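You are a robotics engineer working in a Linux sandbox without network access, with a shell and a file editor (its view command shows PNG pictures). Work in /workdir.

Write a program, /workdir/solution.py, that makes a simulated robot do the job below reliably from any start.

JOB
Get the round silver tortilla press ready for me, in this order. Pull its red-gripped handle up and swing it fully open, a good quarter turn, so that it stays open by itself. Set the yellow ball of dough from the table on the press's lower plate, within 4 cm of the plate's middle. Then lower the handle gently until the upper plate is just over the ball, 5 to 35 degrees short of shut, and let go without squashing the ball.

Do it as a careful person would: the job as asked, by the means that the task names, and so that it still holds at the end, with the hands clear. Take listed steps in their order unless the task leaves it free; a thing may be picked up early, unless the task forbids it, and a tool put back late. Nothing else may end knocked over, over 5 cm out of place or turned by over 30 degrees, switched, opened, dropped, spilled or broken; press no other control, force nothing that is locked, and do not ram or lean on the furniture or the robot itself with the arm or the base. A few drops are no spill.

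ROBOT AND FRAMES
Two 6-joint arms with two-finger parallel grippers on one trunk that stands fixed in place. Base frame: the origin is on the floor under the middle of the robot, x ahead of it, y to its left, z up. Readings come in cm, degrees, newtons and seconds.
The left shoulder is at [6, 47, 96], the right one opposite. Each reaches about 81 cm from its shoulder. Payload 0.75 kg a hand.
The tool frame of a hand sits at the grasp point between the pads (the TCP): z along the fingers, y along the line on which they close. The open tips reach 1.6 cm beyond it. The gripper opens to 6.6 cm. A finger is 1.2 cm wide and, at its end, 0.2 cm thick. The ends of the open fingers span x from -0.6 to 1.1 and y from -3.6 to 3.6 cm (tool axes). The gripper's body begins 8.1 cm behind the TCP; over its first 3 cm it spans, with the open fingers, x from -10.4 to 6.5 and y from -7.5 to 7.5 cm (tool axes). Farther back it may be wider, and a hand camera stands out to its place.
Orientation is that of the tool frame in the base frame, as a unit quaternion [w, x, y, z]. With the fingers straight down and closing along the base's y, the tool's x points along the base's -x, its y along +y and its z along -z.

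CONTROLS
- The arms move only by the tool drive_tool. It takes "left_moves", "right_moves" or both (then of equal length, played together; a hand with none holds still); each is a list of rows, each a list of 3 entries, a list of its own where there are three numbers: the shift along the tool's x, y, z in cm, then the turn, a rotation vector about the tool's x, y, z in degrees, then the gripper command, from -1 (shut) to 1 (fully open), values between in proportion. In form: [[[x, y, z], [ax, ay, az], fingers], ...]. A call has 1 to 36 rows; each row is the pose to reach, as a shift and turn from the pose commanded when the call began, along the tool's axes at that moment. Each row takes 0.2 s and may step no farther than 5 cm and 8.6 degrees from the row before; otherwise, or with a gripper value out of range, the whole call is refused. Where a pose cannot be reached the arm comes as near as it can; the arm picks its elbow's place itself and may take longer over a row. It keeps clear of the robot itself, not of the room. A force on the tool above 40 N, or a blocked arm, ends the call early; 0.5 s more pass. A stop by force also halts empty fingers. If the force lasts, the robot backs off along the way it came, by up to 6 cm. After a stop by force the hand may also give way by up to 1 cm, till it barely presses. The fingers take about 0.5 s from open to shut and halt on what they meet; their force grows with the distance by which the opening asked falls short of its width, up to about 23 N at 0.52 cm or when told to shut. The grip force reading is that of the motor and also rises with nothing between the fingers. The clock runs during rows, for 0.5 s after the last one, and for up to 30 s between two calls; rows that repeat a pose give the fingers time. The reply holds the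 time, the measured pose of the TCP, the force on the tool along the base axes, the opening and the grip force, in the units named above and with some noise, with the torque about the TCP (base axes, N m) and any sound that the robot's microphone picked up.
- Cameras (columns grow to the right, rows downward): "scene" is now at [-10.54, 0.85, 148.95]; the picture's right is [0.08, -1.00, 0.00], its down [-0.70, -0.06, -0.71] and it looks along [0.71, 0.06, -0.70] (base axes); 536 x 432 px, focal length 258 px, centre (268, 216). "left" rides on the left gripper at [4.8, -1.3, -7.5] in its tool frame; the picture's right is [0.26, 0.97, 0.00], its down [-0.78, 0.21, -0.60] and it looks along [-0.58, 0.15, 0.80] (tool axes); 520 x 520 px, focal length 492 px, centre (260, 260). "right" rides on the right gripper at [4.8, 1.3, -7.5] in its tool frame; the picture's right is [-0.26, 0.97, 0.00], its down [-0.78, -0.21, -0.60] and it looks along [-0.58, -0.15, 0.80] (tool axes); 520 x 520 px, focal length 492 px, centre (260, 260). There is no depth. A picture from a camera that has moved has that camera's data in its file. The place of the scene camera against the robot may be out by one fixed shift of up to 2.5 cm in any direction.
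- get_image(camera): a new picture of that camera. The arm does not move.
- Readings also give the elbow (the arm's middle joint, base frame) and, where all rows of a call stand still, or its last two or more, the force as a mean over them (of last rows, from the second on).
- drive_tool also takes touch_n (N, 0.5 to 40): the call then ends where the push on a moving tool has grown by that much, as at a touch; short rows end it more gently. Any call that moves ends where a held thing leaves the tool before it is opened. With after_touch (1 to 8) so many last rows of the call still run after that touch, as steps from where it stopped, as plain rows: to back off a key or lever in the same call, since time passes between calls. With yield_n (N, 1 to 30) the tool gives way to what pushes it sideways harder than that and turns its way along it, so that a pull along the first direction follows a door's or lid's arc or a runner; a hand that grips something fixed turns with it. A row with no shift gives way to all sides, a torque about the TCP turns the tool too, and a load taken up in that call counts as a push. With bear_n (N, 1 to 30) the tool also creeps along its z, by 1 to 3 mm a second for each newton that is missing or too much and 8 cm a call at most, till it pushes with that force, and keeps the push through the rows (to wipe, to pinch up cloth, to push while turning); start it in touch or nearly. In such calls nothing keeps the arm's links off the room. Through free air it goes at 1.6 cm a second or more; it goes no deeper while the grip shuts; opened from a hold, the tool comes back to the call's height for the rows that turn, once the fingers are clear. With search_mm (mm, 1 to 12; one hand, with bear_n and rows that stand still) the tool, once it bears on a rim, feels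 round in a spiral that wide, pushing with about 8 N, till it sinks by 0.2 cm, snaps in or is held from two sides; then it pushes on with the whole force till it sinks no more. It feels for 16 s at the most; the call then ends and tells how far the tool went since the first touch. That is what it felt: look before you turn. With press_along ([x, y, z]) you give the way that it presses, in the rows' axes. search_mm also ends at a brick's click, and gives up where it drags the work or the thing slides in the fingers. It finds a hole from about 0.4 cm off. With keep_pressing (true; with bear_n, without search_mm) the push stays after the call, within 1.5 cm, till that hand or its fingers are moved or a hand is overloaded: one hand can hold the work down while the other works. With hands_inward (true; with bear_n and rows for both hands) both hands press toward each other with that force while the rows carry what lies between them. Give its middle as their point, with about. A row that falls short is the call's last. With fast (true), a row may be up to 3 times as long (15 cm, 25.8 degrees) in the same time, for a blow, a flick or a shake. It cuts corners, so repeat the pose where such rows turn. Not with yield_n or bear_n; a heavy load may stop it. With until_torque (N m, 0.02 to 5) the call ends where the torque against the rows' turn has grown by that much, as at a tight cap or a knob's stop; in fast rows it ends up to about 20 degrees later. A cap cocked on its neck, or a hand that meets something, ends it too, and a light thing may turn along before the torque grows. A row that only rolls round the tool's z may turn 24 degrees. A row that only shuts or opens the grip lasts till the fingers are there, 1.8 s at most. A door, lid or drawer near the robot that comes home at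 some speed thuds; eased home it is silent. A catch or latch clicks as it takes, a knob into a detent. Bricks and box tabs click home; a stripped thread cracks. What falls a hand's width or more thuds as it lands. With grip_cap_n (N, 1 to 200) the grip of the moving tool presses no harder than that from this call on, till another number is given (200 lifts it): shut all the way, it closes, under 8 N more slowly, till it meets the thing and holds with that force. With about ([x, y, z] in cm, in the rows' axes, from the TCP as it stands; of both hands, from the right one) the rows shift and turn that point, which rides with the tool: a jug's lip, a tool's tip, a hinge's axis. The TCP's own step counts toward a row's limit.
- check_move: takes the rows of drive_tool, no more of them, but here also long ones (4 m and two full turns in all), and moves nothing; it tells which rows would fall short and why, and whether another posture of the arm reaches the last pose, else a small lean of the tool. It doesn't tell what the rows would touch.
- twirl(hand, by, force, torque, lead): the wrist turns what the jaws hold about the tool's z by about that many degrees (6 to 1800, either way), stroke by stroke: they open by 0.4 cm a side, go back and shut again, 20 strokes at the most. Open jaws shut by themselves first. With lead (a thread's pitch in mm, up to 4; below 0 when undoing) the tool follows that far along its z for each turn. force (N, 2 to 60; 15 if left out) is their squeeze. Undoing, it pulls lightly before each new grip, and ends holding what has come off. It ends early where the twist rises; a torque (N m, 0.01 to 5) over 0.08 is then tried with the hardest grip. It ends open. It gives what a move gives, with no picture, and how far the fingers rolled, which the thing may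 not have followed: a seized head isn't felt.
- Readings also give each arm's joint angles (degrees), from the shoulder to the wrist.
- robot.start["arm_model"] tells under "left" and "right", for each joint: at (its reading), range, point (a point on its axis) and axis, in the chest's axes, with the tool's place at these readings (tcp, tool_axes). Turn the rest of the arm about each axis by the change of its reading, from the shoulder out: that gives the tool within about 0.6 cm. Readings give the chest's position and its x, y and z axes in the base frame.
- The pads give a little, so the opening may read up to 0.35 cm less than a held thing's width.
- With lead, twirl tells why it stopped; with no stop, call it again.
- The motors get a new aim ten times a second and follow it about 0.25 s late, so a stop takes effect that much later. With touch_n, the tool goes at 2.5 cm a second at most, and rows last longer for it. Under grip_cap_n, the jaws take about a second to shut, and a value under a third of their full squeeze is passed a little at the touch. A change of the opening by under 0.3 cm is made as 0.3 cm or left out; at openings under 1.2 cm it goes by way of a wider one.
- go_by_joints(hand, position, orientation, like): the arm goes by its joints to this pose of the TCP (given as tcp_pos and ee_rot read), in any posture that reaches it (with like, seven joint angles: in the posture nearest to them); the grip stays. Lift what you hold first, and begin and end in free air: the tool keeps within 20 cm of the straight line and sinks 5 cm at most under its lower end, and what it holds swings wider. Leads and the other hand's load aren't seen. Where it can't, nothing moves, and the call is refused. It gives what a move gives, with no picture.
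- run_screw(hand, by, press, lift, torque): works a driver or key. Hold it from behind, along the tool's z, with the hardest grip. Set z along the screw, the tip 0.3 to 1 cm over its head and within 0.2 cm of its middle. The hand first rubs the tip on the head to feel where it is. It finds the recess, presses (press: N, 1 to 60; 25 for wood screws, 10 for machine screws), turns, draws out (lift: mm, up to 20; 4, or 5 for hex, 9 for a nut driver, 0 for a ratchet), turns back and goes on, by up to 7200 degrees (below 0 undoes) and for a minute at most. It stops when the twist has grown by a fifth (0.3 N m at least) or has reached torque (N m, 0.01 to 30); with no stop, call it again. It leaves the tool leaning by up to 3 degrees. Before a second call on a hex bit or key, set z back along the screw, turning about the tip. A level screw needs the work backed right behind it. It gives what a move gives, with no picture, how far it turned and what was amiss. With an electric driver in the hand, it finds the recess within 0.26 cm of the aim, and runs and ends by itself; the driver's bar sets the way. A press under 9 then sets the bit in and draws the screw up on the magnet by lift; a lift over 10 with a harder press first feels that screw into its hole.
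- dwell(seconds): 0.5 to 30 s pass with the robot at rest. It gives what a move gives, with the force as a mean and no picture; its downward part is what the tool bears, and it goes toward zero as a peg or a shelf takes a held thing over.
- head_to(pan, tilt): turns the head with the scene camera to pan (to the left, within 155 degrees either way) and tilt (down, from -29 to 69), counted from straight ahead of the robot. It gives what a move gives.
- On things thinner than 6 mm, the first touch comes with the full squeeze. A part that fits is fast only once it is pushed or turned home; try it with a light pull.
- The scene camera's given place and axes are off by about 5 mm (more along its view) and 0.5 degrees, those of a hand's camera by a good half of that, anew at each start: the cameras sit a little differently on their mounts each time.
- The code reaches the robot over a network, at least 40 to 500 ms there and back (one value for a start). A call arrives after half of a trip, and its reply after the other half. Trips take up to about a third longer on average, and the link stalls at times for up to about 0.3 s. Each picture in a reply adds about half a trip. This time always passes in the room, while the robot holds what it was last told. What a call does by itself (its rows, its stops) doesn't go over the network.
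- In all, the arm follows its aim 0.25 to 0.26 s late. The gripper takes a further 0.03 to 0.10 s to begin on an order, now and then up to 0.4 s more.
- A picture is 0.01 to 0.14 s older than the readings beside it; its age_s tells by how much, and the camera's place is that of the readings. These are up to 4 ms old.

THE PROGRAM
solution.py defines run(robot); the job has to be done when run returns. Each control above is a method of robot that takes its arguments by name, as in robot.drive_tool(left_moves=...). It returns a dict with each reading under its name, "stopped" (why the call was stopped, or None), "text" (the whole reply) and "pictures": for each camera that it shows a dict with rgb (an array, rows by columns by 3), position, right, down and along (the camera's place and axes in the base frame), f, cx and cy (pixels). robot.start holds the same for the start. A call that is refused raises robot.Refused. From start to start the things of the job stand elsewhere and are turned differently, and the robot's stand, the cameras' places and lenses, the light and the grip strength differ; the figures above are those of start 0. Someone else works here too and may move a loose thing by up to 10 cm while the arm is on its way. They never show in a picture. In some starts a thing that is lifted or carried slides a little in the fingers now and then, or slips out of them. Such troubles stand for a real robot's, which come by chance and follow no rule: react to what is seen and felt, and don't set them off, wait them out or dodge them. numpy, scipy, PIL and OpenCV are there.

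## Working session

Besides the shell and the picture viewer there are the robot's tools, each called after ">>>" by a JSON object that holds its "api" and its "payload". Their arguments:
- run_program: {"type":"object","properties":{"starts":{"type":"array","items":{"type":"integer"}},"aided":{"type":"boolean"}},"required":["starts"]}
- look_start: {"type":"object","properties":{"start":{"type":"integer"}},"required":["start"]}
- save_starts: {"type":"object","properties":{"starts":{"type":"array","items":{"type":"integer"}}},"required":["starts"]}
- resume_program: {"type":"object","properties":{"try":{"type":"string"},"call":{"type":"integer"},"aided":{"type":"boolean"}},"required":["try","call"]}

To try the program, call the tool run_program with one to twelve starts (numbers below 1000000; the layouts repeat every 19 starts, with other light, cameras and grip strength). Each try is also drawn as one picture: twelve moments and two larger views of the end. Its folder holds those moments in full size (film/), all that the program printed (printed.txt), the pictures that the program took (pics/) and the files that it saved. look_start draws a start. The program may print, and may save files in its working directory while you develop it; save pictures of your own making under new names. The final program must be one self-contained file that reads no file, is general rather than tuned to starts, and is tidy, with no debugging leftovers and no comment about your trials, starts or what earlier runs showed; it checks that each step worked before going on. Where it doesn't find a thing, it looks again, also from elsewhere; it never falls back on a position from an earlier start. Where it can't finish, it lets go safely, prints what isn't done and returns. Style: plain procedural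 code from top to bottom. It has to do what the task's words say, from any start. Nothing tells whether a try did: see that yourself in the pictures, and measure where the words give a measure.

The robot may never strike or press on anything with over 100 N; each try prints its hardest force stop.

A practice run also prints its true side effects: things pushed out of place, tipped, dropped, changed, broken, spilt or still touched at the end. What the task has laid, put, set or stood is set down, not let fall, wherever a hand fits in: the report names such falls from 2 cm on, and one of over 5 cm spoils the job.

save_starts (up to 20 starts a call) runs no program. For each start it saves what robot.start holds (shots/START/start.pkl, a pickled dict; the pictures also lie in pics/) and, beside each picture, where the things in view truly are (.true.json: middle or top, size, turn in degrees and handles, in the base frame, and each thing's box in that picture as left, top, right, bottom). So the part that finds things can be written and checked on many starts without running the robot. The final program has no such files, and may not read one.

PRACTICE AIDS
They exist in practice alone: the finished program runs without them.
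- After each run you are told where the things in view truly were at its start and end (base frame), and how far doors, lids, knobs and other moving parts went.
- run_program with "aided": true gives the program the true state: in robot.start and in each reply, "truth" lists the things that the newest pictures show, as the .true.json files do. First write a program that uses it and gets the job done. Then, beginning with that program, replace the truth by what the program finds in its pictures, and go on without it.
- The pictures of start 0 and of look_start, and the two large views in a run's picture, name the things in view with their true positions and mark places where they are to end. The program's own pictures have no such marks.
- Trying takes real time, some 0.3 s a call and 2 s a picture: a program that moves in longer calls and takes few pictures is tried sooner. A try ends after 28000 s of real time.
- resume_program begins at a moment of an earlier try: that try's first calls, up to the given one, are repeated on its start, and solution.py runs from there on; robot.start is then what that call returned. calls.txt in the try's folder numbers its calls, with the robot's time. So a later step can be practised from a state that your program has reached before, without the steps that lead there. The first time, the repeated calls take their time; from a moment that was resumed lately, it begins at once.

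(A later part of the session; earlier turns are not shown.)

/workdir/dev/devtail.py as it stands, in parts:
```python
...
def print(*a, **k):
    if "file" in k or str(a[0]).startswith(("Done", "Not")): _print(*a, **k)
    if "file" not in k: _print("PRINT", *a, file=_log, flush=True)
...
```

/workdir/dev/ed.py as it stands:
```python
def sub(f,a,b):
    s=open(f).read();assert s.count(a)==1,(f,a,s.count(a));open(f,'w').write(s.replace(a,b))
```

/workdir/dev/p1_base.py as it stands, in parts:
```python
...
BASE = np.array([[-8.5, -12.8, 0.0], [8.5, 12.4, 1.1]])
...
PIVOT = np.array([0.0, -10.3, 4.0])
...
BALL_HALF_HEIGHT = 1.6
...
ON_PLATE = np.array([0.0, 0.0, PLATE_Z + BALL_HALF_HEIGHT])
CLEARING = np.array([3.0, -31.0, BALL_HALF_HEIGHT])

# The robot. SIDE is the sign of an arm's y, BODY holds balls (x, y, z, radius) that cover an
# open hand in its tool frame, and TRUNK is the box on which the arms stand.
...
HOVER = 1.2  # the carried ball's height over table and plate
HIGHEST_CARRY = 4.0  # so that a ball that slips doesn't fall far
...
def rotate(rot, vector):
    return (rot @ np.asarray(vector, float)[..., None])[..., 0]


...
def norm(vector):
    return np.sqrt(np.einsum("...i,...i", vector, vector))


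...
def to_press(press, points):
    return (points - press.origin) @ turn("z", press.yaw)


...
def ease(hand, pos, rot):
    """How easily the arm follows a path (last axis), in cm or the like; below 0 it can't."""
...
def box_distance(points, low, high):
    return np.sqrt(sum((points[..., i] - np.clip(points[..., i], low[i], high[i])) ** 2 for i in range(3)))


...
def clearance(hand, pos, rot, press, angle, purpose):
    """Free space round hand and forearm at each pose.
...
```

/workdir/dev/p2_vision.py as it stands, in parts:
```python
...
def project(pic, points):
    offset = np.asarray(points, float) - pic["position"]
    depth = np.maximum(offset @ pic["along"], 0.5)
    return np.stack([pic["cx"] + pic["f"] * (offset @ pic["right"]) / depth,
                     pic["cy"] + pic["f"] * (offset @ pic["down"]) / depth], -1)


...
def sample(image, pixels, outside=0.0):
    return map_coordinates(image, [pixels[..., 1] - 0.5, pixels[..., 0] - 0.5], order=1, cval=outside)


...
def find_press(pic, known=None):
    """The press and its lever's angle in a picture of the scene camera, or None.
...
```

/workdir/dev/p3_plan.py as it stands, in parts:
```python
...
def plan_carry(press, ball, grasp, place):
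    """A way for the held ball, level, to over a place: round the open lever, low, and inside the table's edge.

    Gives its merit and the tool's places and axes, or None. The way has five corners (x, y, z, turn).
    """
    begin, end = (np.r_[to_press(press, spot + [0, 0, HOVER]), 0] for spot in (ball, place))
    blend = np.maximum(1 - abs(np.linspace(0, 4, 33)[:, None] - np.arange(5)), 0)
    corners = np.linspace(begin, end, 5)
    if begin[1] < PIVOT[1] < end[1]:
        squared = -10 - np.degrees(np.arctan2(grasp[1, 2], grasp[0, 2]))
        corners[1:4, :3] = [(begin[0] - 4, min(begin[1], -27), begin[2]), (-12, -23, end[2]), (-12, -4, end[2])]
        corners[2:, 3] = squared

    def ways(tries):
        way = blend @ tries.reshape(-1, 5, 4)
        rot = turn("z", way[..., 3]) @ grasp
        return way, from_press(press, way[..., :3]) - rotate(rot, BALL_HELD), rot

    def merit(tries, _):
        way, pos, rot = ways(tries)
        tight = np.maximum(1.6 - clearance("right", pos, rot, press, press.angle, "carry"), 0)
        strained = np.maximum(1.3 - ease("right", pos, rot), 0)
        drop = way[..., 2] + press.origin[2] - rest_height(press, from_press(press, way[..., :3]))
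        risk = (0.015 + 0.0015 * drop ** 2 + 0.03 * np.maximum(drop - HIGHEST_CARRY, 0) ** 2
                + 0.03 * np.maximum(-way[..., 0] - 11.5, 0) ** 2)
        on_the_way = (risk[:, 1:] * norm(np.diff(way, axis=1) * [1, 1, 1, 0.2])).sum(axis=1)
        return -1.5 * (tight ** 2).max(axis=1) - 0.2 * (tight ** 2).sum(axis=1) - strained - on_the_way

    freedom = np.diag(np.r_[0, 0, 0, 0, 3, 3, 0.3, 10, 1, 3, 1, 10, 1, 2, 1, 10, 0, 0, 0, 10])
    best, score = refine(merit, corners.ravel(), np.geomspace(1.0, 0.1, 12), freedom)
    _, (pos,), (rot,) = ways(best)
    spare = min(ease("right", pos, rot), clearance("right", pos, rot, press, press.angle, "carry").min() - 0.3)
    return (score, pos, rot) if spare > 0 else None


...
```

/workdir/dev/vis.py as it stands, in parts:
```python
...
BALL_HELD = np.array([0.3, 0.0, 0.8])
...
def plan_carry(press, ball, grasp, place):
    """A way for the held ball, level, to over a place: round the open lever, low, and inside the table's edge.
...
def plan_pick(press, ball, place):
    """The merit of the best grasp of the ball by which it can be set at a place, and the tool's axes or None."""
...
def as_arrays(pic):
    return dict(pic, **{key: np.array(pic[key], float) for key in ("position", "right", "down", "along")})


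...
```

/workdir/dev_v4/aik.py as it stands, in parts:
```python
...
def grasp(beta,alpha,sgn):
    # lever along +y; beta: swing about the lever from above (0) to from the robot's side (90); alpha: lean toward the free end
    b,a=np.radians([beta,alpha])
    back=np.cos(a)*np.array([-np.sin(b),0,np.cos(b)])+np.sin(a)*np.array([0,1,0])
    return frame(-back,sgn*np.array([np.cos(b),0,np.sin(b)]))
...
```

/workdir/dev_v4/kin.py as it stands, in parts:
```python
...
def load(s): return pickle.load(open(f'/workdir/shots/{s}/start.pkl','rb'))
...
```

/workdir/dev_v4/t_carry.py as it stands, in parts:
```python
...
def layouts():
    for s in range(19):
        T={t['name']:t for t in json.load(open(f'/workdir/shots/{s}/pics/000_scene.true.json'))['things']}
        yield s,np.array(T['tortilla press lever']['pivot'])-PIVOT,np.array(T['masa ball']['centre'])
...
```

```bash
cd /workdir/dev && cat devtail.py; cat build.sh; cat ed.py; ls
```

```text
# ---- development logging
import functools, json as _json, pickle as _pickle
_log = open("log.txt", "w")
_truth = {}
def _w(*a):
    print(*a, file=_log, flush=True)
def _f(x):
    if isinstance(x, np.ndarray): return str(np.round(x, 2).tolist()) if x.size <= 4 else f"<{x.shape}>"
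    if isinstance(x, SimpleNamespace):
        return f"P({_f(x.origin)} yaw {x.yaw:.1f} ang {x.angle:.1f} {np.round(getattr(x,'match',()),2)})" if hasattr(x, "origin") else ""
    if isinstance(x, dict): return ""
    if isinstance(x, (tuple, list)): return "(" + " ".join(_f(v) for v in x) + ")"
    if isinstance(x, float): return f"{x:.2f}"
    return str(x)
class _Proxy:
    def __init__(s, r): s._r = r; s.start = r.start; s.Refused = r.Refused; s.n = 0
    def __getattr__(s, k):
        f = getattr(s._r, k)
        def g(**kw):
            s.n += 1
            r = f(**kw)
            if k == "get_image":
                T = {t["name"]: t for t in r.get("truth", [])}; _truth.update(T)
                L, B, P = T.get("tortilla press lever"), T.get("masa ball"), T.get("tortilla press plate")
                _w(f"   #{s.n} pic {kw['camera']}", "| TRUE lever", L and (L["now"], L["pivot"], L["handles"][0]), "plate", P and P.get("top"), "ball", B and (B["centre"], B["size"], B["tilt"]))
            elif k == "drive_tool":
                h = "left" if "left_moves" in kw else "right"
                ex = [l for l in r["text"].split("\n") if not l.startswith(("left_", "right_", "chest", "head pan", "t:", "left joints", "right joints"))]
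                _w(f"   #{s.n} t={r['t']} {h} n={len(kw[h+'_moves'])} p={r[h+'_tcp_pos']} F={r[h+'_ft_force']} w={r[h+'_gripper_width']} g={r[h+'_grasp_force']} q={r[h+'_joint angles']}", r["stopped"] or "", ex or "")
            else: _w(f"   #{s.n}", k, kw)
            return r
        return g
def _trace(name):
    f = globals()[name]
    def g(*a, **k):
        r = f(*a, **k)
        _w(name, _f([v for v in a if not isinstance(v, dict)]), "->", _f(r))
        return r
    globals()[name] = g
def _keep(name):
    f = globals()[name]
    def g(*a, **k):
        r = f(*a, **k)
        _pickle.dump((name, a, r, dict(_truth)), open(f"{name}_{_proxy.n:03d}.pkl", "wb"))
        return r
    globals()[name] = g
for _n in ("find_press", "locate_press", "find_ball", "locate_grip", "locate_ball"): _keep(_n)
for _n in ("find_press", "locate_press", "find_ball", "see_grip", "see_ball", "settle", "travel", "choose_hold", "plan_pick", "take_grip", "take_ball", "ball_in_hand", "swing", "rest_lever", "search_ball", "set_ball_down", "camera_error"): _trace(_n)
_run, _print = run, print
def print(*a, **k):
    if "file" in k or str(a[0]).startswith(("Done", "Not")): _print(*a, **k)
    if "file" not in k: _print("PRINT", *a, file=_log, flush=True)
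def run(robot):
    global _proxy
    _proxy = _Proxy(robot)
    _run(_proxy)
    if _SIDEVIEW and _rig[0].press.angle < 35:
        rig = _rig[0]; press = press_for(rig, "right")
        rot = turn("z", 50) @ turn("y", -50) @ DOWN @ turn("z", 0)
        if travel(rig, "right", from_press(press, [0, 0, 4.4]) - rot @ [-9, 0, 15], rot, press): picture(rig, "right")
        park(rig, "right")
_SIDEVIEW = False
_rig = []
_survey = survey
def survey(rig):
    _rig[:] = [rig]
    return _survey(rig)
_TIP = False
_open_press = open_press
def open_press(rig):
    if _TIP:
        ball = find_ball(survey(rig), rig.press); press = press_for(rig, "right")
        rot = turn("z", 20) @ turn("y", 20) @ DOWN
        held = take_ball(rig, press, ball, rot, 5.0)
        pos, axes = tool_pose(rig, "right"); ball = pos + axes @ held
        rot2 = turn("z", 20) @ turn("y", -50) @ DOWN
        glide(rig, "right", pos + [0, 0, 4], rot)
        glide(rig, "right", ball + [0, 0, 4] - rot2 @ held, rot2)
        settle(rig, "right", ball + [0, 0, 0.9] - rot2 @ held, rot2, 0.2, 0.3)
        set_jaws(rig, "right", [0.6, 0.8, 1, 1, 1]); back_off(rig, "right"); picture(rig, "right")
    _open_press(rig)
_CHUNK = False
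_follow = follow
def follow(rig, hand, pos, rot):
    if not (_CHUNK and hand == "right" and opening(rig, hand) > 3.5 and rig.jaws[hand] < 0): return _follow(rig, hand, pos, rot)
    for i in range(0, len(pos), 3):
        if not _follow(rig, hand, pos[i:i+3], rot[i:i+3]): return False
        picture(rig, hand); B = _truth["masa ball"]["centre"]
        _w("TRACK aim", _f(rig.aim[hand][0]), "err", _f(tool_pose(rig, hand)[0] - rig.aim[hand][0]), "true ball", B, "bottom %.1f" % (B[2] - 77.6))
    return True
_CAL = False
_load_press = load_press
def load_press(rig):
    if _CAL:
        press = press_for(rig, "right"); rot = turn("z", -10) @ turn("y", -38) @ DOWN
        travel(rig, "right", grip_middle(press) - rot @ GRIP_LOOKS[0], rot, press)
        a = see_grip(rig, "right", press, 3.0); b = None
        true = np.array(_truth["tortilla press lever"]["handles"][0])
        if a is not None:
            settle(rig, "right", a - rot @ [-1, 0, 6], rot, 0.5)
            b = see_grip(rig, "right", moved(press, a - grip_middle(press)), 1.0)
            back_off(rig, "right")
        _w("CAL old", _f(grip_middle(press) - true), "far", a is not None and _f(a - true), "near", b is not None and _f(b - true))
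    _load_press(rig)
    if _CAL or _DROP: raise KeyboardInterrupt
_run2 = run
def run(robot):
    try: _run2(robot)
    except KeyboardInterrupt: pass
_DROP = False
_drops = []
_follow2 = follow
def follow(rig, hand, pos, rot):
    if not (_DROP and hand == "right" and opening(rig, hand) > 3.5 and rig.jaws[hand] < 0): return _follow2(rig, hand, pos, rot)
    rng = np.random.default_rng(int(rig.robot.start["right_tcp_pos"][0] * 1000) + len(_drops))
    y = pos[:, 1] - press_for(rig, hand).origin[1]
    Y = [rng.uniform(-24, -13), rng.uniform(-11, -3)][min(len(_drops), 1)]
    if len(_drops) > 1 or y[-1] < -8 or y[0] > Y - 2: return _follow2(rig, hand, pos, rot)
    n = np.argmax(y > Y); _drops.append(Y)
    _follow2(rig, hand, pos[:n], rot[:n]); picture(rig, hand); B = _truth["masa ball"]["centre"]
    set_jaws(rig, hand, [0.9] * 4); set_jaws(rig, hand, [-0.0] * 3) if 0 else None
    picture(rig, hand); _w("DROP from", B, "to", _truth["masa ball"]["centre"], _truth["masa ball"]["tilt"])
    return False
#!/bin/bash
cd /workdir/dev
cat p1_base.py p2_vision.py p3_plan.py p4_move.py p5_steps.py > vis.py
if [ "$1" = final ]; then cp vis.py ../solution.py; else cat vis.py devtail.py > ../solution.py; fi
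python3 -m py_compile ../solution.py && wc -l vis.py
def sub(f,a,b):
    s=open(f).read();assert s.count(a)==1,(f,a,s.count(a));open(f,'w').write(s.replace(a,b))
__pycache__
aik.py
build.sh
devtail.py
ed.py
final_026.py
fingers.py
fitdim.py
kin.py
lg.sh
lib.py
mont.py
ov.py
p1_base.py
p2_vision.py
p3_plan.py
p4_move.py
p5_steps.py
pk.py
show.py
study.py
summ.py
t_ball.py
t_ball2.py
t_cal.py
t_carry.py
t_clear.py
t_fb.py
t_force.py
t_fric.py
t_grip.py
t_hand.py
t_k2.py
t_kind.py
t_look.py
t_low.py
t_lp.py
t_map.py
t_near.py
t_near2.py
t_pass.py
t_plan.py
t_plan2.py
t_plan3.py
t_plan4.py
t_plat.py
t_press.py
t_press2.py
t_prof.py
t_rad.py
t_re.py
t_sag.py
t_scene.py
t_tip.py
t_true.py
t_z.py
vis.py
```

```bash
cd /workdir/runs && for r in 016_start1002 020_start1019 022_start31 023_start19 024_start9; do echo "=== $r"; grep -n -B4 -A5 "dwell" $r/log.txt | sed 's/ q=\[[^]]*\] */ /' | cut -c1-250 ; done; grep -l "left the tool" */log.txt
```

```text
=== 016_start1002
146-ball_in_hand () -> [0.3, 0.0, 0.8]
147-take_ball ( P([39.01, 1.26, 76.3] yaw -0.2 ang 104.2 []) [45.61, -16.61, 77.9] <(3, 3)> 5.50) -> [0.3, 0.0, 0.8]
148-PRINT miss [-1.46  0.09  0.  ] held [0.3 0.  0.8]
149-   #74 t=182.9 right n=12 p=[40.37, -30.0, 80.5] F=[3.5, 0.6, -0.5] w=1.63 g=0.1 stopped in row 12 (right hand): the held thing left the tool; the commanded pose is now the measured one ['stopped in row 12 (right hand): the held thing left the to
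150:   #75 dwell {'seconds': 0.5}
151-ball_in_hand () -> None
152-ball_in_hand () -> None
153-   #76 t=185.5 right n=4 p=[39.03, -32.67, 82.61] F=[9.9, 1.5, -9.7] w=0.0 g=12.1 
154-   #77 t=187.4 right n=5 p=[39.05, -32.72, 82.69] F=[9.6, -1.5, -7.5] w=6.55 g=0.0 
155-   #78 t=189.5 right n=7 p=[37.33, -37.2, 87.74] F=[11.3, -0.1, -7.8] w=6.55 g=0.0 
--
181-ball_in_hand () -> [0.38, 0.0, 0.7]
182-take_ball ( P([38.99, 1.23, 76.3] yaw -0.2 ang 104.1 []) [42.19, -27.17, 77.9] <(3, 3)> 3.80) -> [0.38, 0.0, 0.7]
183-PRINT miss [ 0.26 -1.28 -0.01] held [0.38 0.   0.7 ]
184-   #91 t=218.8 right n=22 p=[37.19, -25.71, 80.55] F=[0.0, 0.1, 0.5] w=1.42 g=0.1 stopped in row 7 (right hand): the held thing left the tool; the commanded pose is now the measured one ['stopped in row 7 (right hand): the held thing left the too
185:   #92 dwell {'seconds': 0.5}
186-ball_in_hand () -> None
187-ball_in_hand () -> None
188-   #93 t=221.4 right n=4 p=[35.02, -25.95, 83.4] F=[9.0, 6.1, -8.4] w=0.0 g=4.3 
189-   #94 t=223.4 right n=5 p=[34.87, -26.06, 83.44] F=[6.2, 5.1, -6.2] w=6.58 g=0.0 
190-   #95 t=225.4 right n=7 p=[31.28, -26.36, 89.28] F=[8.3, 8.1, -5.8] w=6.58 g=0.1 
=== 020_start1019
88-ball_in_hand () -> [0.35, -0.07, 0.75]
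89-take_ball ( P([35.25, 0.02, 75.49] yaw -1.0 ang 105.2 []) [39.7, -29.14, 77.09] <(3, 3)> 3.80) -> [0.35, -0.07, 0.75]
90-PRINT miss [-1.13 -0.41  0.75] held [ 0.35 -0.07  0.75]
91-   #47 t=111.6 right n=22 p=[26.14, -5.84, 83.9] F=[-0.2, -7.1, -0.1] w=2.27 g=0.1 stopped in row 21 (right hand): the held thing left the tool; the commanded pose is now the measured one ['stopped in row 21 (right hand): the held thing left the t
92:   #48 dwell {'seconds': 0.5}
93-ball_in_hand () -> None
94-ball_in_hand () -> None
95-   #49 t=114.2 right n=4 p=[23.83, -5.74, 85.86] F=[0.9, -2.1, -9.0] w=0.0 g=10.5 
96-   #50 t=116.2 right n=5 p=[23.83, -5.69, 86.08] F=[-0.4, -1.2, -7.1] w=6.59 g=0.1 
97-   #51 t=118.4 right n=8 p=[19.98, -4.62, 91.59] F=[0.9, -1.3, -7.7] w=6.59 g=0.0 
=== 022_start31
96-   #53 t=117.1 right n=2 p=[36.54, -28.31, 80.23] F=[7.5, 8.3, -9.8] w=3.65 g=3.3 
97-   #54 pic right | TRUE lever (105.0, [33.0, -10.3, 80.0], [33.0, -20.3, 104.6]) plate [33.0, 0.0, 78.8] ball ([36.7, -27.5, 77.6], [4.7, 4.7, 3.2], 0)
98-TRACK aim [36.43, -28.2, 80.72] err [0.11, -0.11, -0.49] true ball [36.7, -27.5, 77.6] bottom 0.0
99-   #55 t=119.2 right n=3 p=[32.82, -26.47, 81.01] F=[-0.3, 1.6, -0.1] w=1.73 g=0.0 stopped in row 3 (right hand): the held thing left the tool; the commanded pose is now the measured one ['stopped in row 3 (right hand): the held thing left the too
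100:   #56 dwell {'seconds': 0.5}
101-ball_in_hand () -> None
102-ball_in_hand () -> None
103-   #57 t=122.0 right n=5 p=[30.9, -26.14, 83.92] F=[7.2, 8.8, -7.7] w=0.0 g=1.9 
104-   #58 t=123.8 right n=5 p=[30.75, -26.17, 84.03] F=[4.2, 3.9, -6.2] w=6.59 g=0.1 
105-   #59 t=125.8 right n=7 p=[27.24, -25.7, 89.77] F=[1.2, -1.5, -10.0] w=6.59 g=0.0 
=== 023_start19
111-see_ball ( [52.53, -35.52, 78.24] 1.00) -> [52.36, -35.54, 78.36]
112-ball_in_hand () -> [0.33, -0.02, 0.59]
113-take_ball ( P([45.91, 0.73, 76.51] yaw -0.3 ang 107.0 []) [48.66, -34.31, 78.11] <(3, 3)> 5.50) -> [0.33, -0.02, 0.59]
114-   #57 t=148.3 right n=22 p=[38.62, -16.86, 80.65] F=[-1.5, -3.7, 0.5] w=1.44 g=0.0 stopped in row 16 (right hand): the held thing left the tool; the commanded pose is now the measured one ['stopped in row 16 (right hand): the held thing left the
115:   #58 dwell {'seconds': 0.5}
116-ball_in_hand () -> None
117-ball_in_hand () -> None
118-   #59 t=151.0 right n=4 p=[35.8, -16.83, 82.61] F=[7.3, 10.6, -9.4] w=0.0 g=2.9 
119-   #60 t=153.1 right n=5 p=[35.69, -16.96, 82.67] F=[3.3, 8.5, -10.0] w=6.59 g=0.1 
120-   #61 t=155.2 right n=7 p=[30.83, -16.8, 87.68] F=[6.1, 11.3, -8.7] w=6.59 g=0.0 
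=== 024_start9
105-see_ball ( [42.82, -40.29, 77.12] 1.00) -> [42.82, -40.32, 77.14]
106-ball_in_hand () -> [0.32, 0.03, 0.78]
107-take_ball ( P([48.8, -5.05, 74.07] yaw -0.8 ang 103.9 []) [44.6, -40.25, 75.67] <(3, 3)> 3.80) -> [0.32, 0.03, 0.78]
108-   #58 t=125.7 right n=22 p=[37.61, -30.8, 79.35] F=[0.3, 0.4, 1.3] w=2.68 g=0.0 stopped in row 9 (right hand): the held thing left the tool; the commanded pose is now the measured one ['stopped in row 9 (right hand): the held thing left the tool
109:   #59 dwell {'seconds': 0.5}
110-ball_in_hand () -> None
111-ball_in_hand () -> None
112-   #60 t=128.1 right n=4 p=[35.54, -29.71, 82.0] F=[9.4, 7.6, -7.7] w=0.0 g=0.0 
113-   #61 t=130.1 right n=5 p=[35.46, -29.74, 82.04] F=[7.1, 7.0, -7.5] w=6.6 g=0.1 
114-   #62 t=132.2 right n=8 p=[31.62, -28.28, 87.39] F=[1.7, -0.5, -9.5] w=6.6 g=0.3 
011_start18/log.txt
012_start19/log.txt
013_start19/log.txt
013_start9/log.txt
014_start9/log.txt
016_start1002/log.txt
020_start1019/log.txt
022_start31/log.txt
023_start19/log.txt
024_start9/log.txt
025_start26/log.txt
```

```bash
cd /workdir/dev && cp final_026.py ../solution.py && mkdir -p ../dev_v5 && cp p*.py devtail.py ../dev_v5/ && cat t_prof.py t_map.py; python3 -c "import mujoco" ; nproc; cat > t_edge.py <<'EOF'
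import json, numpy as np, cv2, glob, pickle
from vis import *
import collections
lay = {}
for s in range(19):
    T = {t["name"]: t for t in json.load(open(glob.glob(f"/workdir/shots/{s}/pics/*scene.true.json")[0]))} if glob.glob(f"/workdir/shots/{s}/pics/*scene.true.json") else None
    if T is None: print(s, glob.glob(f"/workdir/shots/{s}/*")); continue
    print(s, T.get("tortilla press plate", {}).get("top"), T.get("masa ball", {}).get("centre"))
EOF
python3 t_edge.py
```

```text
import cProfile,pstats
from t_carry import *
s,O,B=list(layouts())[0]
press=SimpleNamespace(origin=O,yaw=0.,angle=105.)
cProfile.run('print(describe(press,B,O+[0,0,4.4]))','/tmp/p')
pstats.Stats('/tmp/p').sort_stats('tottime').print_stats(12)
import sys
from vis import *
ys=(-49,-43,-37,-31,-25,-20,-16)
for px,py in [[(33,0),(43,5),(38,5)],[(38,-5),(48,-5),(43,-5)]][int(sys.argv[1])]:
    O=np.array([px,py,76.]);press=SimpleNamespace(origin=O,yaw=0.,angle=105.)
    print(px,py,'columns y:',ys)
    for x in (-11,-6,-1,4,9,14,18):
        row=[]
        for y in ys:
            B=O+[x,y,1.6];C=O+CLEARING
            m,r=plan_pick(press,B,C if norm(C-B)>5 else O+ON_PLATE);t='c' if norm(C-B)>5 else 'p'
            if r is None: m,r=plan_pick(press,B,O+ON_PLATE);t='p'
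            row.append('  -- ' if r is None else '%s%4.1f'%(t,m))
        print('%4.0f'%x,' '.join(row),flush=True)
2Traceback (most recent call last):
  File "/workdir/dev/t_edge.py", line 6, in <module>
    T = {t["name"]: t for t in json.load(open(glob.glob(f"/workdir/shots/{s}/pics/*scene.true.json")[0]))} if glob.glob(f"/workdir/shots/{s}/pics/*scene.true.json") else None
         ~^^^^^^^^
TypeError: string indices must be integers, not 'str'
```

```bash
cd /workdir/dev && cat t_carry.py t_low.py; cat > t_edge.py <<'EOF'
from t_carry import *
import json,glob,pickle
for s,O,B in layouts():
    st=pickle.load(open(f"/workdir/shots/{s}/start.pkl","rb")); pic=as_arrays(st["pictures"]["scene"])
    xs=np.arange(O[0]-22,O[0]-9,0.1); prof=[]
    for y in (-22,-18,18,22):
        P=np.c_[xs,np.full(len(xs),O[1]+y),np.full(len(xs),76.)]
        prof.append(sample(np.asarray(pic["rgb"],float).sum(2),project(pic,P)))
    p=np.mean(prof,0); i=np.argmax(np.gradient(p))
    pr=find_press(pic)
    print(s,O[:2],(B-O)[:2].round(1),'edge local %.1f'%(xs[i]-(pr.origin[0] if pr else O[0])))
EOF
python3 t_edge.py
```

```text
import json,glob,time,sys
from vis import *
def layouts():
    for s in range(19):
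        T={t['name']:t for t in json.load(open(f'/workdir/shots/{s}/pics/000_scene.true.json'))['things']}
        yield s,np.array(T['tortilla press lever']['pivot'])-PIVOT,np.array(T['masa ball']['centre'])
def describe(press,ball,place):
    t=time.time();m,rot=plan_pick(press,ball,place)
    if rot is None: return 'none %.1fs'%(time.time()-t)
    c,way,ax=plan_carry(press,ball,rot,place)
    b=to_press(press,way+rotate(ax,BALL_HELD))
    fr=clearance('right',way,ax,press,press.angle,'carry')
    hd=np.degrees(np.arctan2(ax[:,1,2],ax[:,0,2]))
    return 'merit %.1f carry %.1f tilt %.0f roll %d head %.0f %.0f %.0f front %.1f top %.1f len %.0f ease %.1f free %.1f@%d %.1fs'%(m,c,np.degrees(np.arccos(-rot[2,2])),rot[2,0]>0,hd[0],hd[len(hd)//2],hd[-1],b[:,0].min(),b[:,2].max()-1.6,norm(np.diff(b,axis=0)).sum(),ease('right',way,ax),fr.min(),fr.argmin(),time.time()-t)
if __name__=='__main__':
  for s,O,B in layouts():
    press=SimpleNamespace(origin=O,yaw=0.,angle=105.)
    if s%2==int(sys.argv[1]): print(s,O[:2],(B-O)[:2].round(0),describe(press,B,O+[0,0,4.4]),flush=True)
import sys,time
from vis import *
import vis
from t_carry import layouts
H=1.2
def plan(press, ball, grasp, place, free, rounds):
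    begin, end = (np.r_[to_press(press, spot + [0, 0, H]), 0,0,0] for spot in (ball, place))
    blend = np.maximum(1 - abs(np.linspace(0, 4, 33)[:, None] - np.arange(5)), 0)
    corners = np.linspace(begin, end, 5)
    if begin[1] < PIVOT[1] < end[1]:
        squared = -10 - np.degrees(np.arctan2(grasp[1, 2], grasp[0, 2]))
        corners[1:4, :3] = [(begin[0] - 4, min(begin[1], -27), begin[2]), (-12, -23, end[2]), (-12, -4, end[2])]
        corners[2:, 3] = squared
    def ways(tries):
        way = blend @ tries.reshape(-1, 5, 6)
        rot = turn("x", way[..., 5]) @ turn("y", way[..., 4]) @ turn("z", way[..., 3]) @ grasp
        return way, from_press(press, way[..., :3]) - rotate(rot, BALL_HELD), rot
    def drops(way): return way[..., 2] + press.origin[2] - rest_height(press, from_press(press, way[..., :3]))
    def merit(tries, _):
        way, pos, rot = ways(tries)
        tight = np.maximum(1.3 - clearance("right", pos, rot, press, press.angle, "carry"), 0)
        strained = np.maximum(1.3 - ease("right", pos, rot), 0)
        drop = drops(way)
        risk = 0.015 + 0.0015 * drop ** 2 + 0.05*np.maximum(drop-4,0)**2 + 0.03 * np.maximum(-way[..., 0] - 11.5, 0) ** 2
        steps = norm(np.diff(way, axis=1) * [1, 1, 1, 0.2,.2,.2])
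        return -2*(tight ** 2).max(axis=1) - 0.2 * (tight ** 2).sum(axis=1) - strained - (risk[:, 1:] * steps).sum(axis=1)
    f=free
    freedom = np.diag(np.r_[0, 0, 0, 0,0,0, 3, 3, 0.3, 10,0,0, 1, 3, 1, 10,f,f, 1, 2, 1, 10,f,f, 0, 0, 0, 10,0,0])
    best, score = refine(merit, corners.ravel(), np.geomspace(1.0, 0.07, rounds), freedom)
    (way,), (pos,), (rot,) = ways(best)
    d=drops(way);st=norm(np.diff(way[:,:3],axis=0))
    return 'score %.2f top %.1f over4.5 %.0f front %.1f free %.1f'%(score,d.max(),st[d[1:]>4.5].sum(),way[:,0].min(),clearance("right", pos, rot, press, press.angle, "carry").min()),best.reshape(5,6)[2:4].round(0).tolist()
for s,O,B in layouts():
    if s!=int(sys.argv[1]): continue
    press=SimpleNamespace(origin=O,yaw=0.,angle=105.)
    for tilt,roll in ((24,0),(35,0),(46,0),(24,180),(35,180)):
        g=turn("y", -tilt) @ DOWN@turn('z',roll)
        for free,rounds in ((0,12),(0,30),(6,30)):
            print(s,tilt,roll,free,rounds,*plan(press,B,g,O+[0,0,4.4],free,rounds),flush=True)
0 [43.  0.] [  7.5 -34.7] edge local -16.0
1 [43.  0.] [  3.6 -30.3] edge local -16.0
2 [38.  0.] [ -3.8 -21.2] edge local -14.4
3 [33.  0.] [  8.1 -18.2] edge local -12.3
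4 [38. -5.] [  3.5 -33.4] edge local -14.2
5 [43.  5.] [ -0.9 -24.6] edge local -16.1
6 [43.  0.] [  1.4 -37. ] edge local -16.1
7 [38.  5.] [  3.9 -26.6] edge local -15.8
8 [43.  5.] [  5.3 -17. ] edge local -14.2
9 [48. -5.] [ -4.4 -34.2] edge local -16.0
10 [43.  5.] [  3.3 -28.8] edge local -16.0
11 [43.  0.] [  1.9 -22.6] edge local -15.9
12 [33.  0.] [  4.4 -28.6] edge local -12.8
13 [38. -5.] [  7.4 -30.5] edge local -15.5
14 [38.  0.] [  5.8 -17.8] edge local -13.9
15 [43.  5.] [  0.4 -39.3] edge local -14.3
16 [38.  5.] [  8.6 -26.6] edge local -14.0
17 [43.  0.] [  7.1 -32.2] edge local -15.8
18 [43. -5.] [ -4.8 -21.2] edge local -15.8
```

```bash
cd /workdir/dev && cat > t_zp.py <<'EOF'
from t_carry import *
def prof(press,B,place):
    t=time.time();m,rot=plan_pick(press,B,place)
    if rot is None: return 'none'
    c,way,ax=plan_carry(press,B,rot,place)
    b=to_press(press,way+rotate(ax,BALL_HELD)); fr=clearance('right',way,ax,press,press.angle,'carry')
    hd=np.degrees(np.arctan2(ax[:,1,2],ax[:,0,2]))
    pts=[]
    for y in (-24,-20,-16,-12,-9,-6,-4):
        i=np.argmin(abs(b[:,1]-y)+0.01*b[:,0]); pts.append('%5.1f/%3.1f'%(b[i,0],b[i,2]-1.6))
    st=norm(np.diff(b,axis=0)); haz=(b[1:,0]<-7)&(b[1:,2]-1.6>2.2)&(norm(b[1:,:2])>8)
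    return 'm %.1f tilt %.0f roll %d head %3.0f %3.0f %3.0f | %s | hazard %.0f len %.0f free %.1f ease %.1f %.1fs'%(m,np.degrees(np.arccos(-rot[2,2])),rot[2,0]>0,hd[0],hd[len(hd)//2],hd[-1],' '.join(pts),st[haz].sum(),st.sum(),fr.min(),ease('right',way,ax),time.time()-t)
if __name__=='__main__':
  for s,O,B in layouts():
    press=SimpleNamespace(origin=O,yaw=0.,angle=105.)
    if s%2==int(sys.argv[1]): print('%2d'%s,O[:2],prof(press,B,O+[0,0,4.4]),flush=True)
EOF
export OMP_NUM_THREADS=1 OPENBLAS_NUM_THREADS=1; python3 t_zp.py 0 > /tmp/a & python3 t_zp.py 1 > /tmp/b; wait; cat /tmp/a /tmp/b | sort -k2,3; grep -h TRACK ../runs/022*/log.txt | cut -c1-150
```

```text
 3 [33.  0.] none
12 [33.  0.] m -1.8 tilt 31 roll 0 head -15  -2   4 |  -1.3/2.3 -11.5/4.8 -11.5/4.6 -11.6/4.5 -11.6/4.4 -11.7/4.3 -11.7/4.2 | hazard 25 len 47 free 1.3 ease 2.3 5.4s
 2 [38.  0.] m -3.2 tilt 23 roll 1 head  15   1 -32 |  -4.8/1.9 -11.8/2.8 -12.1/3.0 -12.3/3.2 -12.4/3.2 -10.9/3.4  -6.2/3.7 | hazard 28 len 43 free 1.2 ease 1.3 4.5s
14 [38.  0.] none
 7 [38.  5.] m -1.1 tilt 31 roll 0 head   0 -19  -4 |  -7.2/2.3  -9.6/3.3 -12.1/4.3 -12.0/4.2 -12.0/4.1  -9.0/4.1  -6.0/4.0 | hazard 24 len 44 free 1.5 ease 1.4 5.0s
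16 [38.  5.] m -1.2 tilt 31 roll 0 head   0 -19  -5 |  -6.8/2.0  -9.6/3.2 -11.9/4.1 -12.1/4.0 -12.4/4.0  -9.3/4.0  -6.2/4.0 | hazard 23 len 48 free 1.5 ease 1.3 4.9s
 4 [38. -5.] m -1.3 tilt 31 roll 0 head -30 -21  -9 |  -8.0/2.9 -11.8/4.0 -11.9/4.0 -11.9/4.1 -12.0/4.1 -12.0/4.1  -7.5/4.1 | hazard 27 len 48 free 1.5 ease 3.6 5.5s
13 [38. -5.] m -1.4 tilt 31 roll 0 head -15 -17  -3 |  -6.3/2.8 -11.8/3.9 -12.0/4.0 -12.1/4.0 -12.1/4.1 -12.2/4.2  -7.6/4.1 | hazard 27 len 50 free 1.4 ease 1.6 6.2s
 0 [43.  0.] m -0.7 tilt 46 roll 0 head   0 -21 -12 |  -5.1/1.1  -9.2/1.0 -10.7/1.3  -9.2/2.4  -8.2/3.1  -7.2/3.8  -4.5/3.8 | hazard 8 len 47 free 1.5 ease 2.7 4.6s
 1 [43.  0.] m -0.6 tilt 46 roll 0 head   0 -21 -12 |  -5.1/1.2  -8.1/1.1 -10.7/1.3  -9.2/2.4  -8.2/3.1  -7.2/3.8  -4.5/3.8 | hazard 8 len 42 free 1.5 ease 2.7 4.8s
 6 [43.  0.] m -0.7 tilt 46 roll 0 head -15 -21 -15 |  -6.9/1.1  -9.2/1.1 -10.0/1.7  -9.6/2.7  -9.3/3.4  -6.9/3.8  -4.6/3.8 | hazard 8 len 45 free 1.6 ease 2.2 4.7s
11 [43.  0.] m -0.6 tilt 46 roll 0 head  15 -20 -21 |   1.9/1.2  -6.1/1.1 -10.2/1.0 -10.8/2.9  -8.0/3.7  -5.3/3.8  -4.0/3.8 | hazard 7 len 36 free 1.5 ease 1.4 3.8s
17 [43.  0.] m -0.6 tilt 46 roll 0 head   0 -12 -14 |  -2.4/1.2  -6.7/1.1 -10.5/1.4  -9.0/2.4  -7.9/3.1  -6.9/3.8  -4.3/3.9 | hazard 6 len 45 free 1.6 ease 2.4 4.4s
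 5 [43.  5.] m -0.6 tilt 38 roll 0 head   0 -21   1 |  -6.1/1.8  -9.2/1.4 -11.5/1.1 -11.6/1.7 -10.6/2.7  -8.3/3.8  -6.0/3.8 | hazard 8 len 38 free 1.5 ease 1.3 4.4s
 8 [43.  5.] none
10 [43.  5.] m -0.6 tilt 46 roll 0 head   0 -17   2 |  -4.7/1.0  -7.8/1.0 -10.1/1.0  -9.8/2.0  -9.6/2.7  -9.3/3.7  -7.0/3.8 | hazard 8 len 41 free 1.5 ease 2.0 4.6s
15 [43.  5.] m -0.7 tilt 46 roll 0 head -15 -17  -3 |  -6.7/1.0  -8.1/1.0  -9.5/1.0 -10.4/1.7  -9.6/2.7  -8.9/3.7  -5.5/3.8 | hazard 7 len 47 free 1.5 ease 1.3 4.5s
18 [43. -5.] m -0.5 tilt 38 roll 0 head  15  -6 -26 |  -4.8/1.2  -6.7/1.0 -11.6/1.4 -11.4/2.4 -11.3/3.3  -8.4/3.8  -5.6/3.8 | hazard 11 len 31 free 1.5 ease 1.8 3.1s
 9 [48. -5.] m -0.6 tilt 46 roll 0 head -30 -17 -18 |  -8.3/1.1  -9.6/1.1 -10.2/1.1  -9.4/2.1  -7.9/3.1  -6.0/3.9  -4.3/3.9 | hazard 5 len 40 free 1.6 ease 3.0 5.6s
TRACK aim [43.28, -34.05, 79.95] err [-0.12, -0.17, -0.81] true ball [43.7, -34.3, 78.6] bottom 1.0
TRACK aim [39.78, -31.82, 80.31] err [-0.03, -0.19, -0.78] true ball [40.3, -32.1, 79.0] bottom 1.4
TRACK aim [35.79, -29.27, 80.72] err [-0.05, -0.0, -0.53] true ball [36.4, -29.3, 79.7] bottom 2.1
TRACK aim [31.12, -26.29, 81.2] err [0.06, 0.03, -0.49] true ball [31.9, -26.3, 80.3] bottom 2.7
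TRACK aim [26.13, -23.1, 81.71] err [0.08, -0.17, -0.39] true ball [27.0, -23.3, 80.9] bottom 3.3
TRACK aim [24.9, -17.66, 82.0] err [-0.0, -0.25, 0.37] true ball [25.6, -17.9, 82.0] bottom 4.4
TRACK aim [25.15, -11.83, 82.19] err [0.31, -0.34, 0.36] true ball [26.1, -12.2, 82.2] bottom 4.6
TRACK aim [27.35, -7.94, 82.37] err [0.04, -0.34, 0.28] true ball [28.1, -8.4, 82.3] bottom 4.7
TRACK aim [31.58, -6.23, 82.56] err [-0.02, -0.1, 0.33] true ball [32.2, -6.4, 82.5] bottom 4.9
TRACK aim [35.27, -4.74, 82.71] err [-0.13, -0.11, 0.3] true ball [35.7, -4.9, 82.6] bottom 5.0
TRACK aim [37.52, -3.83, 82.81] err [0.02, -0.15, 0.28] true ball [38.1, -4.0, 82.7] bottom 5.1
TRACK aim [35.55, -24.7, 80.23] err [-0.36, -0.65, -0.93] true ball [35.6, -26.0, 78.6] bottom 1.0
TRACK aim [34.61, -20.58, 80.27] err [-0.1, -0.35, -0.07] true ball [34.9, -21.5, 79.4] bottom 1.8
TRACK aim [32.05, -16.66, 81.09] err [0.08, -0.36, -0.18] true ball [32.5, -17.6, 80.2] bottom 2.6
TRACK aim [28.27, -12.67, 82.47] err [0.11, -0.46, -0.08] true ball [28.7, -13.7, 81.4] bottom 3.8
TRACK aim [25.62, -7.75, 83.37] err [0.18, -0.54, -0.09] true ball [26.1, -8.8, 82.3] bottom 4.7
TRACK aim [25.94, -1.82, 83.07] err [0.2, -0.53, -0.19] true ball [26.3, -3.0, 81.6] bottom 4.0
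TRACK aim [27.27, 2.86, 82.87] err [-0.05, -0.36, -0.38] true ball [27.4, 1.9, 81.2] bottom 3.6
TRACK aim [31.73, 4.4, 82.93] err [-0.12, -0.46, -0.52] true ball [31.8, 3.5, 81.1] bottom 3.5
TRACK aim [35.56, 5.72, 82.98] err [-0.1, -0.33, -0.61] true ball [35.7, 4.9, 81.1] bottom 3.5
TRACK aim [37.84, 6.5, 83.01] err [-0.09, -0.22, -0.55] true ball [37.9, 5.7, 81.2] bottom 3.6
TRACK aim [41.94, -38.27, 79.72] err [0.04, 0.11, -0.69] true ball [42.9, -37.3, 78.9] bottom 1.3
TRACK aim [40.02, -34.44, 79.62] err [-0.06, 0.12, -0.6] true ball [40.9, -33.4, 78.9] bottom 1.3
TRACK aim [38.2, -29.59, 79.63] err [-0.24, -0.15, -0.21] true ball [38.7, -28.9, 79.3] bottom 1.7
TRACK aim [36.14, -24.1, 79.64] err [-0.01, -0.11, 0.19] true ball [36.8, -23.3, 79.8] bottom 2.2
TRACK aim [35.83, -18.15, 80.86] err [-0.03, -0.15, 0.19] true ball [36.4, -17.5, 81.1] bottom 3.5
TRACK aim [35.98, -12.57, 82.21] err [-0.04, -0.18, 0.23] true ball [36.5, -12.1, 82.6] bottom 5.0
TRACK aim [40.28, -9.65, 82.35] err [-0.27, -0.26, 0.17] true ball [40.5, -9.3, 82.7] bottom 5.1
TRACK aim [43.85, -7.22, 82.47] err [-0.18, -0.17, 0.15] true ball [44.1, -6.9, 82.7] bottom 5.1
TRACK aim [46.93, -5.13, 82.57] err [-0.1, -0.06, 0.14] true ball [47.2, -4.7, 82.7] bottom 5.1
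TRACK aim [36.43, -28.2, 80.72] err [0.11, -0.11, -0.49] true ball [36.7, -27.5, 77.6] bottom 0.0
TRACK aim [36.63, -27.71, 80.37] err [-0.03, -0.28, -0.58] true ball [35.7, -27.0, 79.0] bottom 1.4
TRACK aim [33.05, -25.59, 81.21] err [0.02, -0.3, -0.58] true ball [32.2, -25.0, 79.9] bottom 2.3
TRACK aim [28.81, -23.09, 82.19] err [-0.19, -0.6, -0.72] true ball [27.8, -22.8, 80.8] bottom 3.2
TRACK aim [24.0, -20.26, 83.31] err [0.03, -0.71, -0.64] true ball [23.2, -20.1, 81.9] bottom 4.3
TRACK aim [22.43, -15.1, 83.61] err [-0.12, -0.62, 0.14] true ball [21.6, -14.8, 83.0] bottom 5.4
TRACK aim [22.52, -9.1, 83.49] err [0.03, -0.5, 0.26] true ball [21.9, -8.7, 83.0] bottom 5.4
TRACK aim [23.64, -4.35, 83.38] err [-0.14, -0.29, 0.13] true ball [22.9, -3.7, 82.7] bottom 5.1
TRACK aim [27.97, -2.46, 83.27] err [-0.06, -0.28, 0.1] true ball [27.5, -1.9, 82.6] bottom 5.0
TRACK aim [31.69, -0.84, 83.18] err [-0.13, -0.18, -0.1] true ball [31.2, -0.2, 82.3] bottom 4.7
TRACK aim [33.91, 0.13, 83.13] err [-0.02, -0.21, -0.07] true ball [33.6, 0.7, 82.3] bottom 4.7
```

```bash
cd /workdir/dev && python3 - <<'EOF'
from ed import sub
sub('p3_plan.py', '''    """A way for the held ball, level, to over a place: round the open lever, low, and inside the table's edge.

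    Gives its merit and the tool's places and axes, or None. The way has five corners (x, y, z, turn).
    """
    begin, end = (np.r_[to_press(press, spot + [0, 0, HOVER]), 0] for spot in (ball, place))
    blend = np.maximum(1 - abs(np.linspace(0, 4, 33)[:, None] - np.arange(5)), 0)
    corners = np.linspace(begin, end, 5)
    if begin[1] < PIVOT[1] < end[1]:
        squared = -10 - np.degrees(np.arctan2(grasp[1, 2], grasp[0, 2]))
        corners[1:4, :3] = [(begin[0] - 4, min(begin[1], -27), begin[2]), (-12, -23, end[2]), (-12, -4, end[2])]
        corners[2:, 3] = squared

    def ways(tries):
        way = blend @ tries.reshape(-1, 5, 4)
''', '''    """A way for the held ball, level, to over a place. Gives its merit and the tool's places and axes, or None.

    The way has six corners (x, y, z, turn). It leads round the open lever and keeps low and clear of the
    edges of table and press, since a ball that falls on an edge rolls away.
    """
    begin, end = (np.r_[to_press(press, spot + [0, 0, HOVER]), 0] for spot in (ball, place))
    blend = np.maximum(1 - abs(np.linspace(0, 5, 36)[:, None] - np.arange(6)), 0)
    corners = np.linspace(begin, end, 6)
    if begin[1] < PIVOT[1] < end[1]:
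        corners[1:5, :3] = [(max(begin[0] - 4, LANE), min(begin[1], -27), begin[2]), (LANE, -21, end[2] - 1),
                            (LANE, -8, end[2] - 1), (LANE, -2, end[2])]
        corners[2:, 3] = -10 - np.degrees(np.arctan2(grasp[1, 2], grasp[0, 2]))

    def ways(tries):
        way = blend @ tries.reshape(-1, 6, 4)
''')
sub('p3_plan.py', '''        risk = (0.015 + 0.0015 * drop ** 2 + 0.03 * np.maximum(drop - HIGHEST_CARRY, 0) ** 2
                + 0.03 * np.maximum(-way[..., 0] - 11.5, 0) ** 2)
''', '''        beside = box_distance(way * [1, 1, 0, 0], *BASE)
        brink = np.clip((3.8 - beside) / 1.5, 0, 1) * np.clip((norm(way[..., :2]) - 6.5) / 2, 0, 1)
        risk = (0.015 + 0.002 * drop ** 2 + 0.03 * np.maximum(drop - HIGHEST_CARRY, 0) ** 2
                + 0.015 * brink * way[..., 2] + 0.03 * np.maximum(LANE - way[..., 0], 0) ** 2)
''')
sub('p3_plan.py', '''np.r_[0, 0, 0, 0, 3, 3, 0.3, 10, 1, 3, 1, 10, 1, 2, 1, 10, 0, 0, 0, 10])''', '''np.ravel([(0, 0, 0, 0), (3, 3, 0.3, 10), (0.5, 2, 1, 8), (0.3, 1, 1, 8), (0.3, 1, 0.2, 8),
                                (0, 0, 0, 10)]))''')
sub('p1_base.py', '''CLEARING = np.array([3.0, -31.0, BALL_HALF_HEIGHT])
''', '''CLEARING = np.array([3.0, -31.0, BALL_HALF_HEIGHT])
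LANE = -12.3  # the x at which it passes between the press and the table's edge
''')
EOF
./build.sh >/dev/null; cp final_026.py ../solution.py
export OMP_NUM_THREADS=1 OPENBLAS_NUM_THREADS=1; sed -i 's/for y in (-24,-20,-16,-12,-9,-6,-4)/for y in (-24,-20,-16,-12,-9,-6,-4,-2.5)/' t_zp.py; python3 t_zp.py 0 > /tmp/a & python3 t_zp.py 1 > /tmp/b; wait; cat /tmp/a /tmp/b | sort -k2,3; grep -h -A12 "left the tool" ../runs/02[234]*/log.txt | grep -h "TRUE" | sed 's/.*ball//' 
```

```text
 3 [33.  0.] none
12 [33.  0.] m -3.0 tilt 31 roll 0 head -15   2 -18 |  -4.6/3.1  -9.0/4.0 -11.4/4.5 -11.6/4.7 -11.7/4.7 -11.7/4.3 -10.0/4.1  -6.7/4.1 | hazard 23 len 48 free 1.2 ease 3.6 5.5s
 2 [38.  0.] m -3.2 tilt 23 roll 1 head  15  -2  -4 |  -3.7/1.9 -12.3/2.7 -12.4/2.6 -12.5/2.5 -12.6/2.5 -12.4/2.9 -12.2/3.5  -7.0/3.7 | hazard 26 len 40 free 1.3 ease 1.7 5.1s
14 [38.  0.] none
 7 [38.  5.] m -1.6 tilt 31 roll 0 head   0  -8  -0 |  -2.3/1.1  -8.7/2.8 -11.8/4.0 -12.4/3.9 -13.0/3.7 -12.3/3.8 -11.6/3.8  -8.1/3.9 | hazard 25 len 45 free 1.5 ease 1.8 5.4s
16 [38.  5.] m -1.8 tilt 31 roll 0 head   0 -13   1 |  -3.9/2.3 -12.1/3.8 -12.2/3.8 -12.4/3.8 -12.5/3.8 -12.5/3.8 -10.6/3.8  -7.0/3.9 | hazard 27 len 52 free 1.5 ease 1.9 5.6s
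 4 [38. -5.] m -1.6 tilt 23 roll 1 head -30  -8  -4 |  -5.5/2.2 -10.9/2.8 -12.7/2.8 -12.5/2.7 -12.4/2.5 -12.6/2.8 -12.9/3.5  -9.3/3.7 | hazard 28 len 51 free 1.5 ease 2.4 5.2s
13 [38. -5.] m -1.8 tilt 31 roll 0 head -15  -6  -5 |  -5.8/1.9 -11.1/3.7 -12.4/4.1 -12.4/4.0 -12.3/3.9 -12.4/3.9 -10.7/4.0  -7.1/4.0 | hazard 27 len 52 free 1.5 ease 2.2 6.6s
 0 [43.  0.] m -1.2 tilt 38 roll 0 head -15  -5   3 |  -6.0/1.1  -9.1/1.0 -12.3/1.0 -12.3/1.0 -12.3/1.0 -12.3/1.0 -12.0/2.2 -11.6/3.7 | hazard 6 len 54 free 1.5 ease 3.0 5.3s
 1 [43.  0.] m -1.1 tilt 38 roll 0 head -15  -6   2 |  -5.4/1.1  -9.9/1.0 -11.7/1.1 -12.2/1.1 -12.3/1.1 -12.4/1.1 -12.0/2.2 -11.6/3.7 | hazard 6 len 48 free 1.5 ease 3.9 6.3s
 6 [43.  0.] m -1.2 tilt 38 roll 0 head -15 -19 -17 |  -9.9/1.0 -12.2/1.0 -12.3/1.0 -12.4/1.0 -12.4/1.0 -12.2/1.8 -12.0/2.6 -11.8/3.3 | hazard 7 len 52 free 1.5 ease 1.8 5.2s
11 [43.  0.] m -1.1 tilt 46 roll 0 head  15 -19  -4 |   1.9/1.2  -4.2/1.0 -10.8/1.0 -12.1/1.0 -12.1/1.0 -11.9/2.1 -10.1/3.7  -6.7/3.8 | hazard 6 len 40 free 1.5 ease 2.9 4.3s
17 [43.  0.] m -1.2 tilt 38 roll 0 head -15  -2   4 |  -5.1/1.0  -8.6/1.0 -12.1/1.0 -12.2/1.0 -12.2/1.0 -12.3/1.4 -12.3/2.9 -10.5/3.7 | hazard 6 len 52 free 1.5 ease 3.6 6.9s
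 5 [43.  5.] m -1.0 tilt 38 roll 0 head   0  -5   1 |  -2.9/1.2 -12.2/1.1 -12.2/1.1 -12.3/1.1 -12.3/1.1 -12.3/1.4 -10.5/3.6  -7.0/3.8 | hazard 5 len 43 free 1.5 ease 1.3 5.4s
 8 [43.  5.] none
10 [43.  5.] m -1.1 tilt 38 roll 0 head   0  -9   2 |  -2.6/1.0  -8.1/1.0 -11.8/1.0 -12.2/1.0 -12.4/1.0 -12.0/2.9 -10.2/3.7  -6.8/3.8 | hazard 6 len 45 free 1.5 ease 1.4 5.5s
15 [43.  5.] m -1.2 tilt 38 roll 0 head -15 -12   4 | -10.8/1.0 -12.2/1.0 -12.3/1.0 -12.3/1.0 -12.3/1.0 -12.3/1.4 -12.3/2.9 -10.5/3.7 | hazard 6 len 54 free 1.5 ease 1.6 6.6s
18 [43. -5.] m -1.0 tilt 38 roll 0 head  15 -15 -16 |  -4.8/1.2  -6.8/1.1 -12.1/1.1 -12.2/1.1 -12.3/1.1 -12.3/2.2 -12.2/3.6  -8.7/3.7 | hazard 6 len 35 free 1.5 ease 1.8 3.6s
 9 [48. -5.] m -1.1 tilt 31 roll 1 head -30 -23 -21 |  -9.1/1.1 -11.4/1.1 -12.3/1.1 -12.3/1.0 -12.4/1.0 -12.4/1.4 -12.2/3.6  -8.7/3.7 | hazard 6 len 46 free 1.5 ease 2.1 5.7s
 ([36.7, -27.5, 77.6], [4.7, 4.7, 3.2], 0)
 ([35.5, -26.8, 77.6], [4.7, 4.7, 3.2], 0)
 ([41.7, -19.7, 77.6], [4.7, 4.7, 3.2], 0)
 ([41.1, -32.8, 77.6], [4.7, 4.7, 3.2], 0)
```

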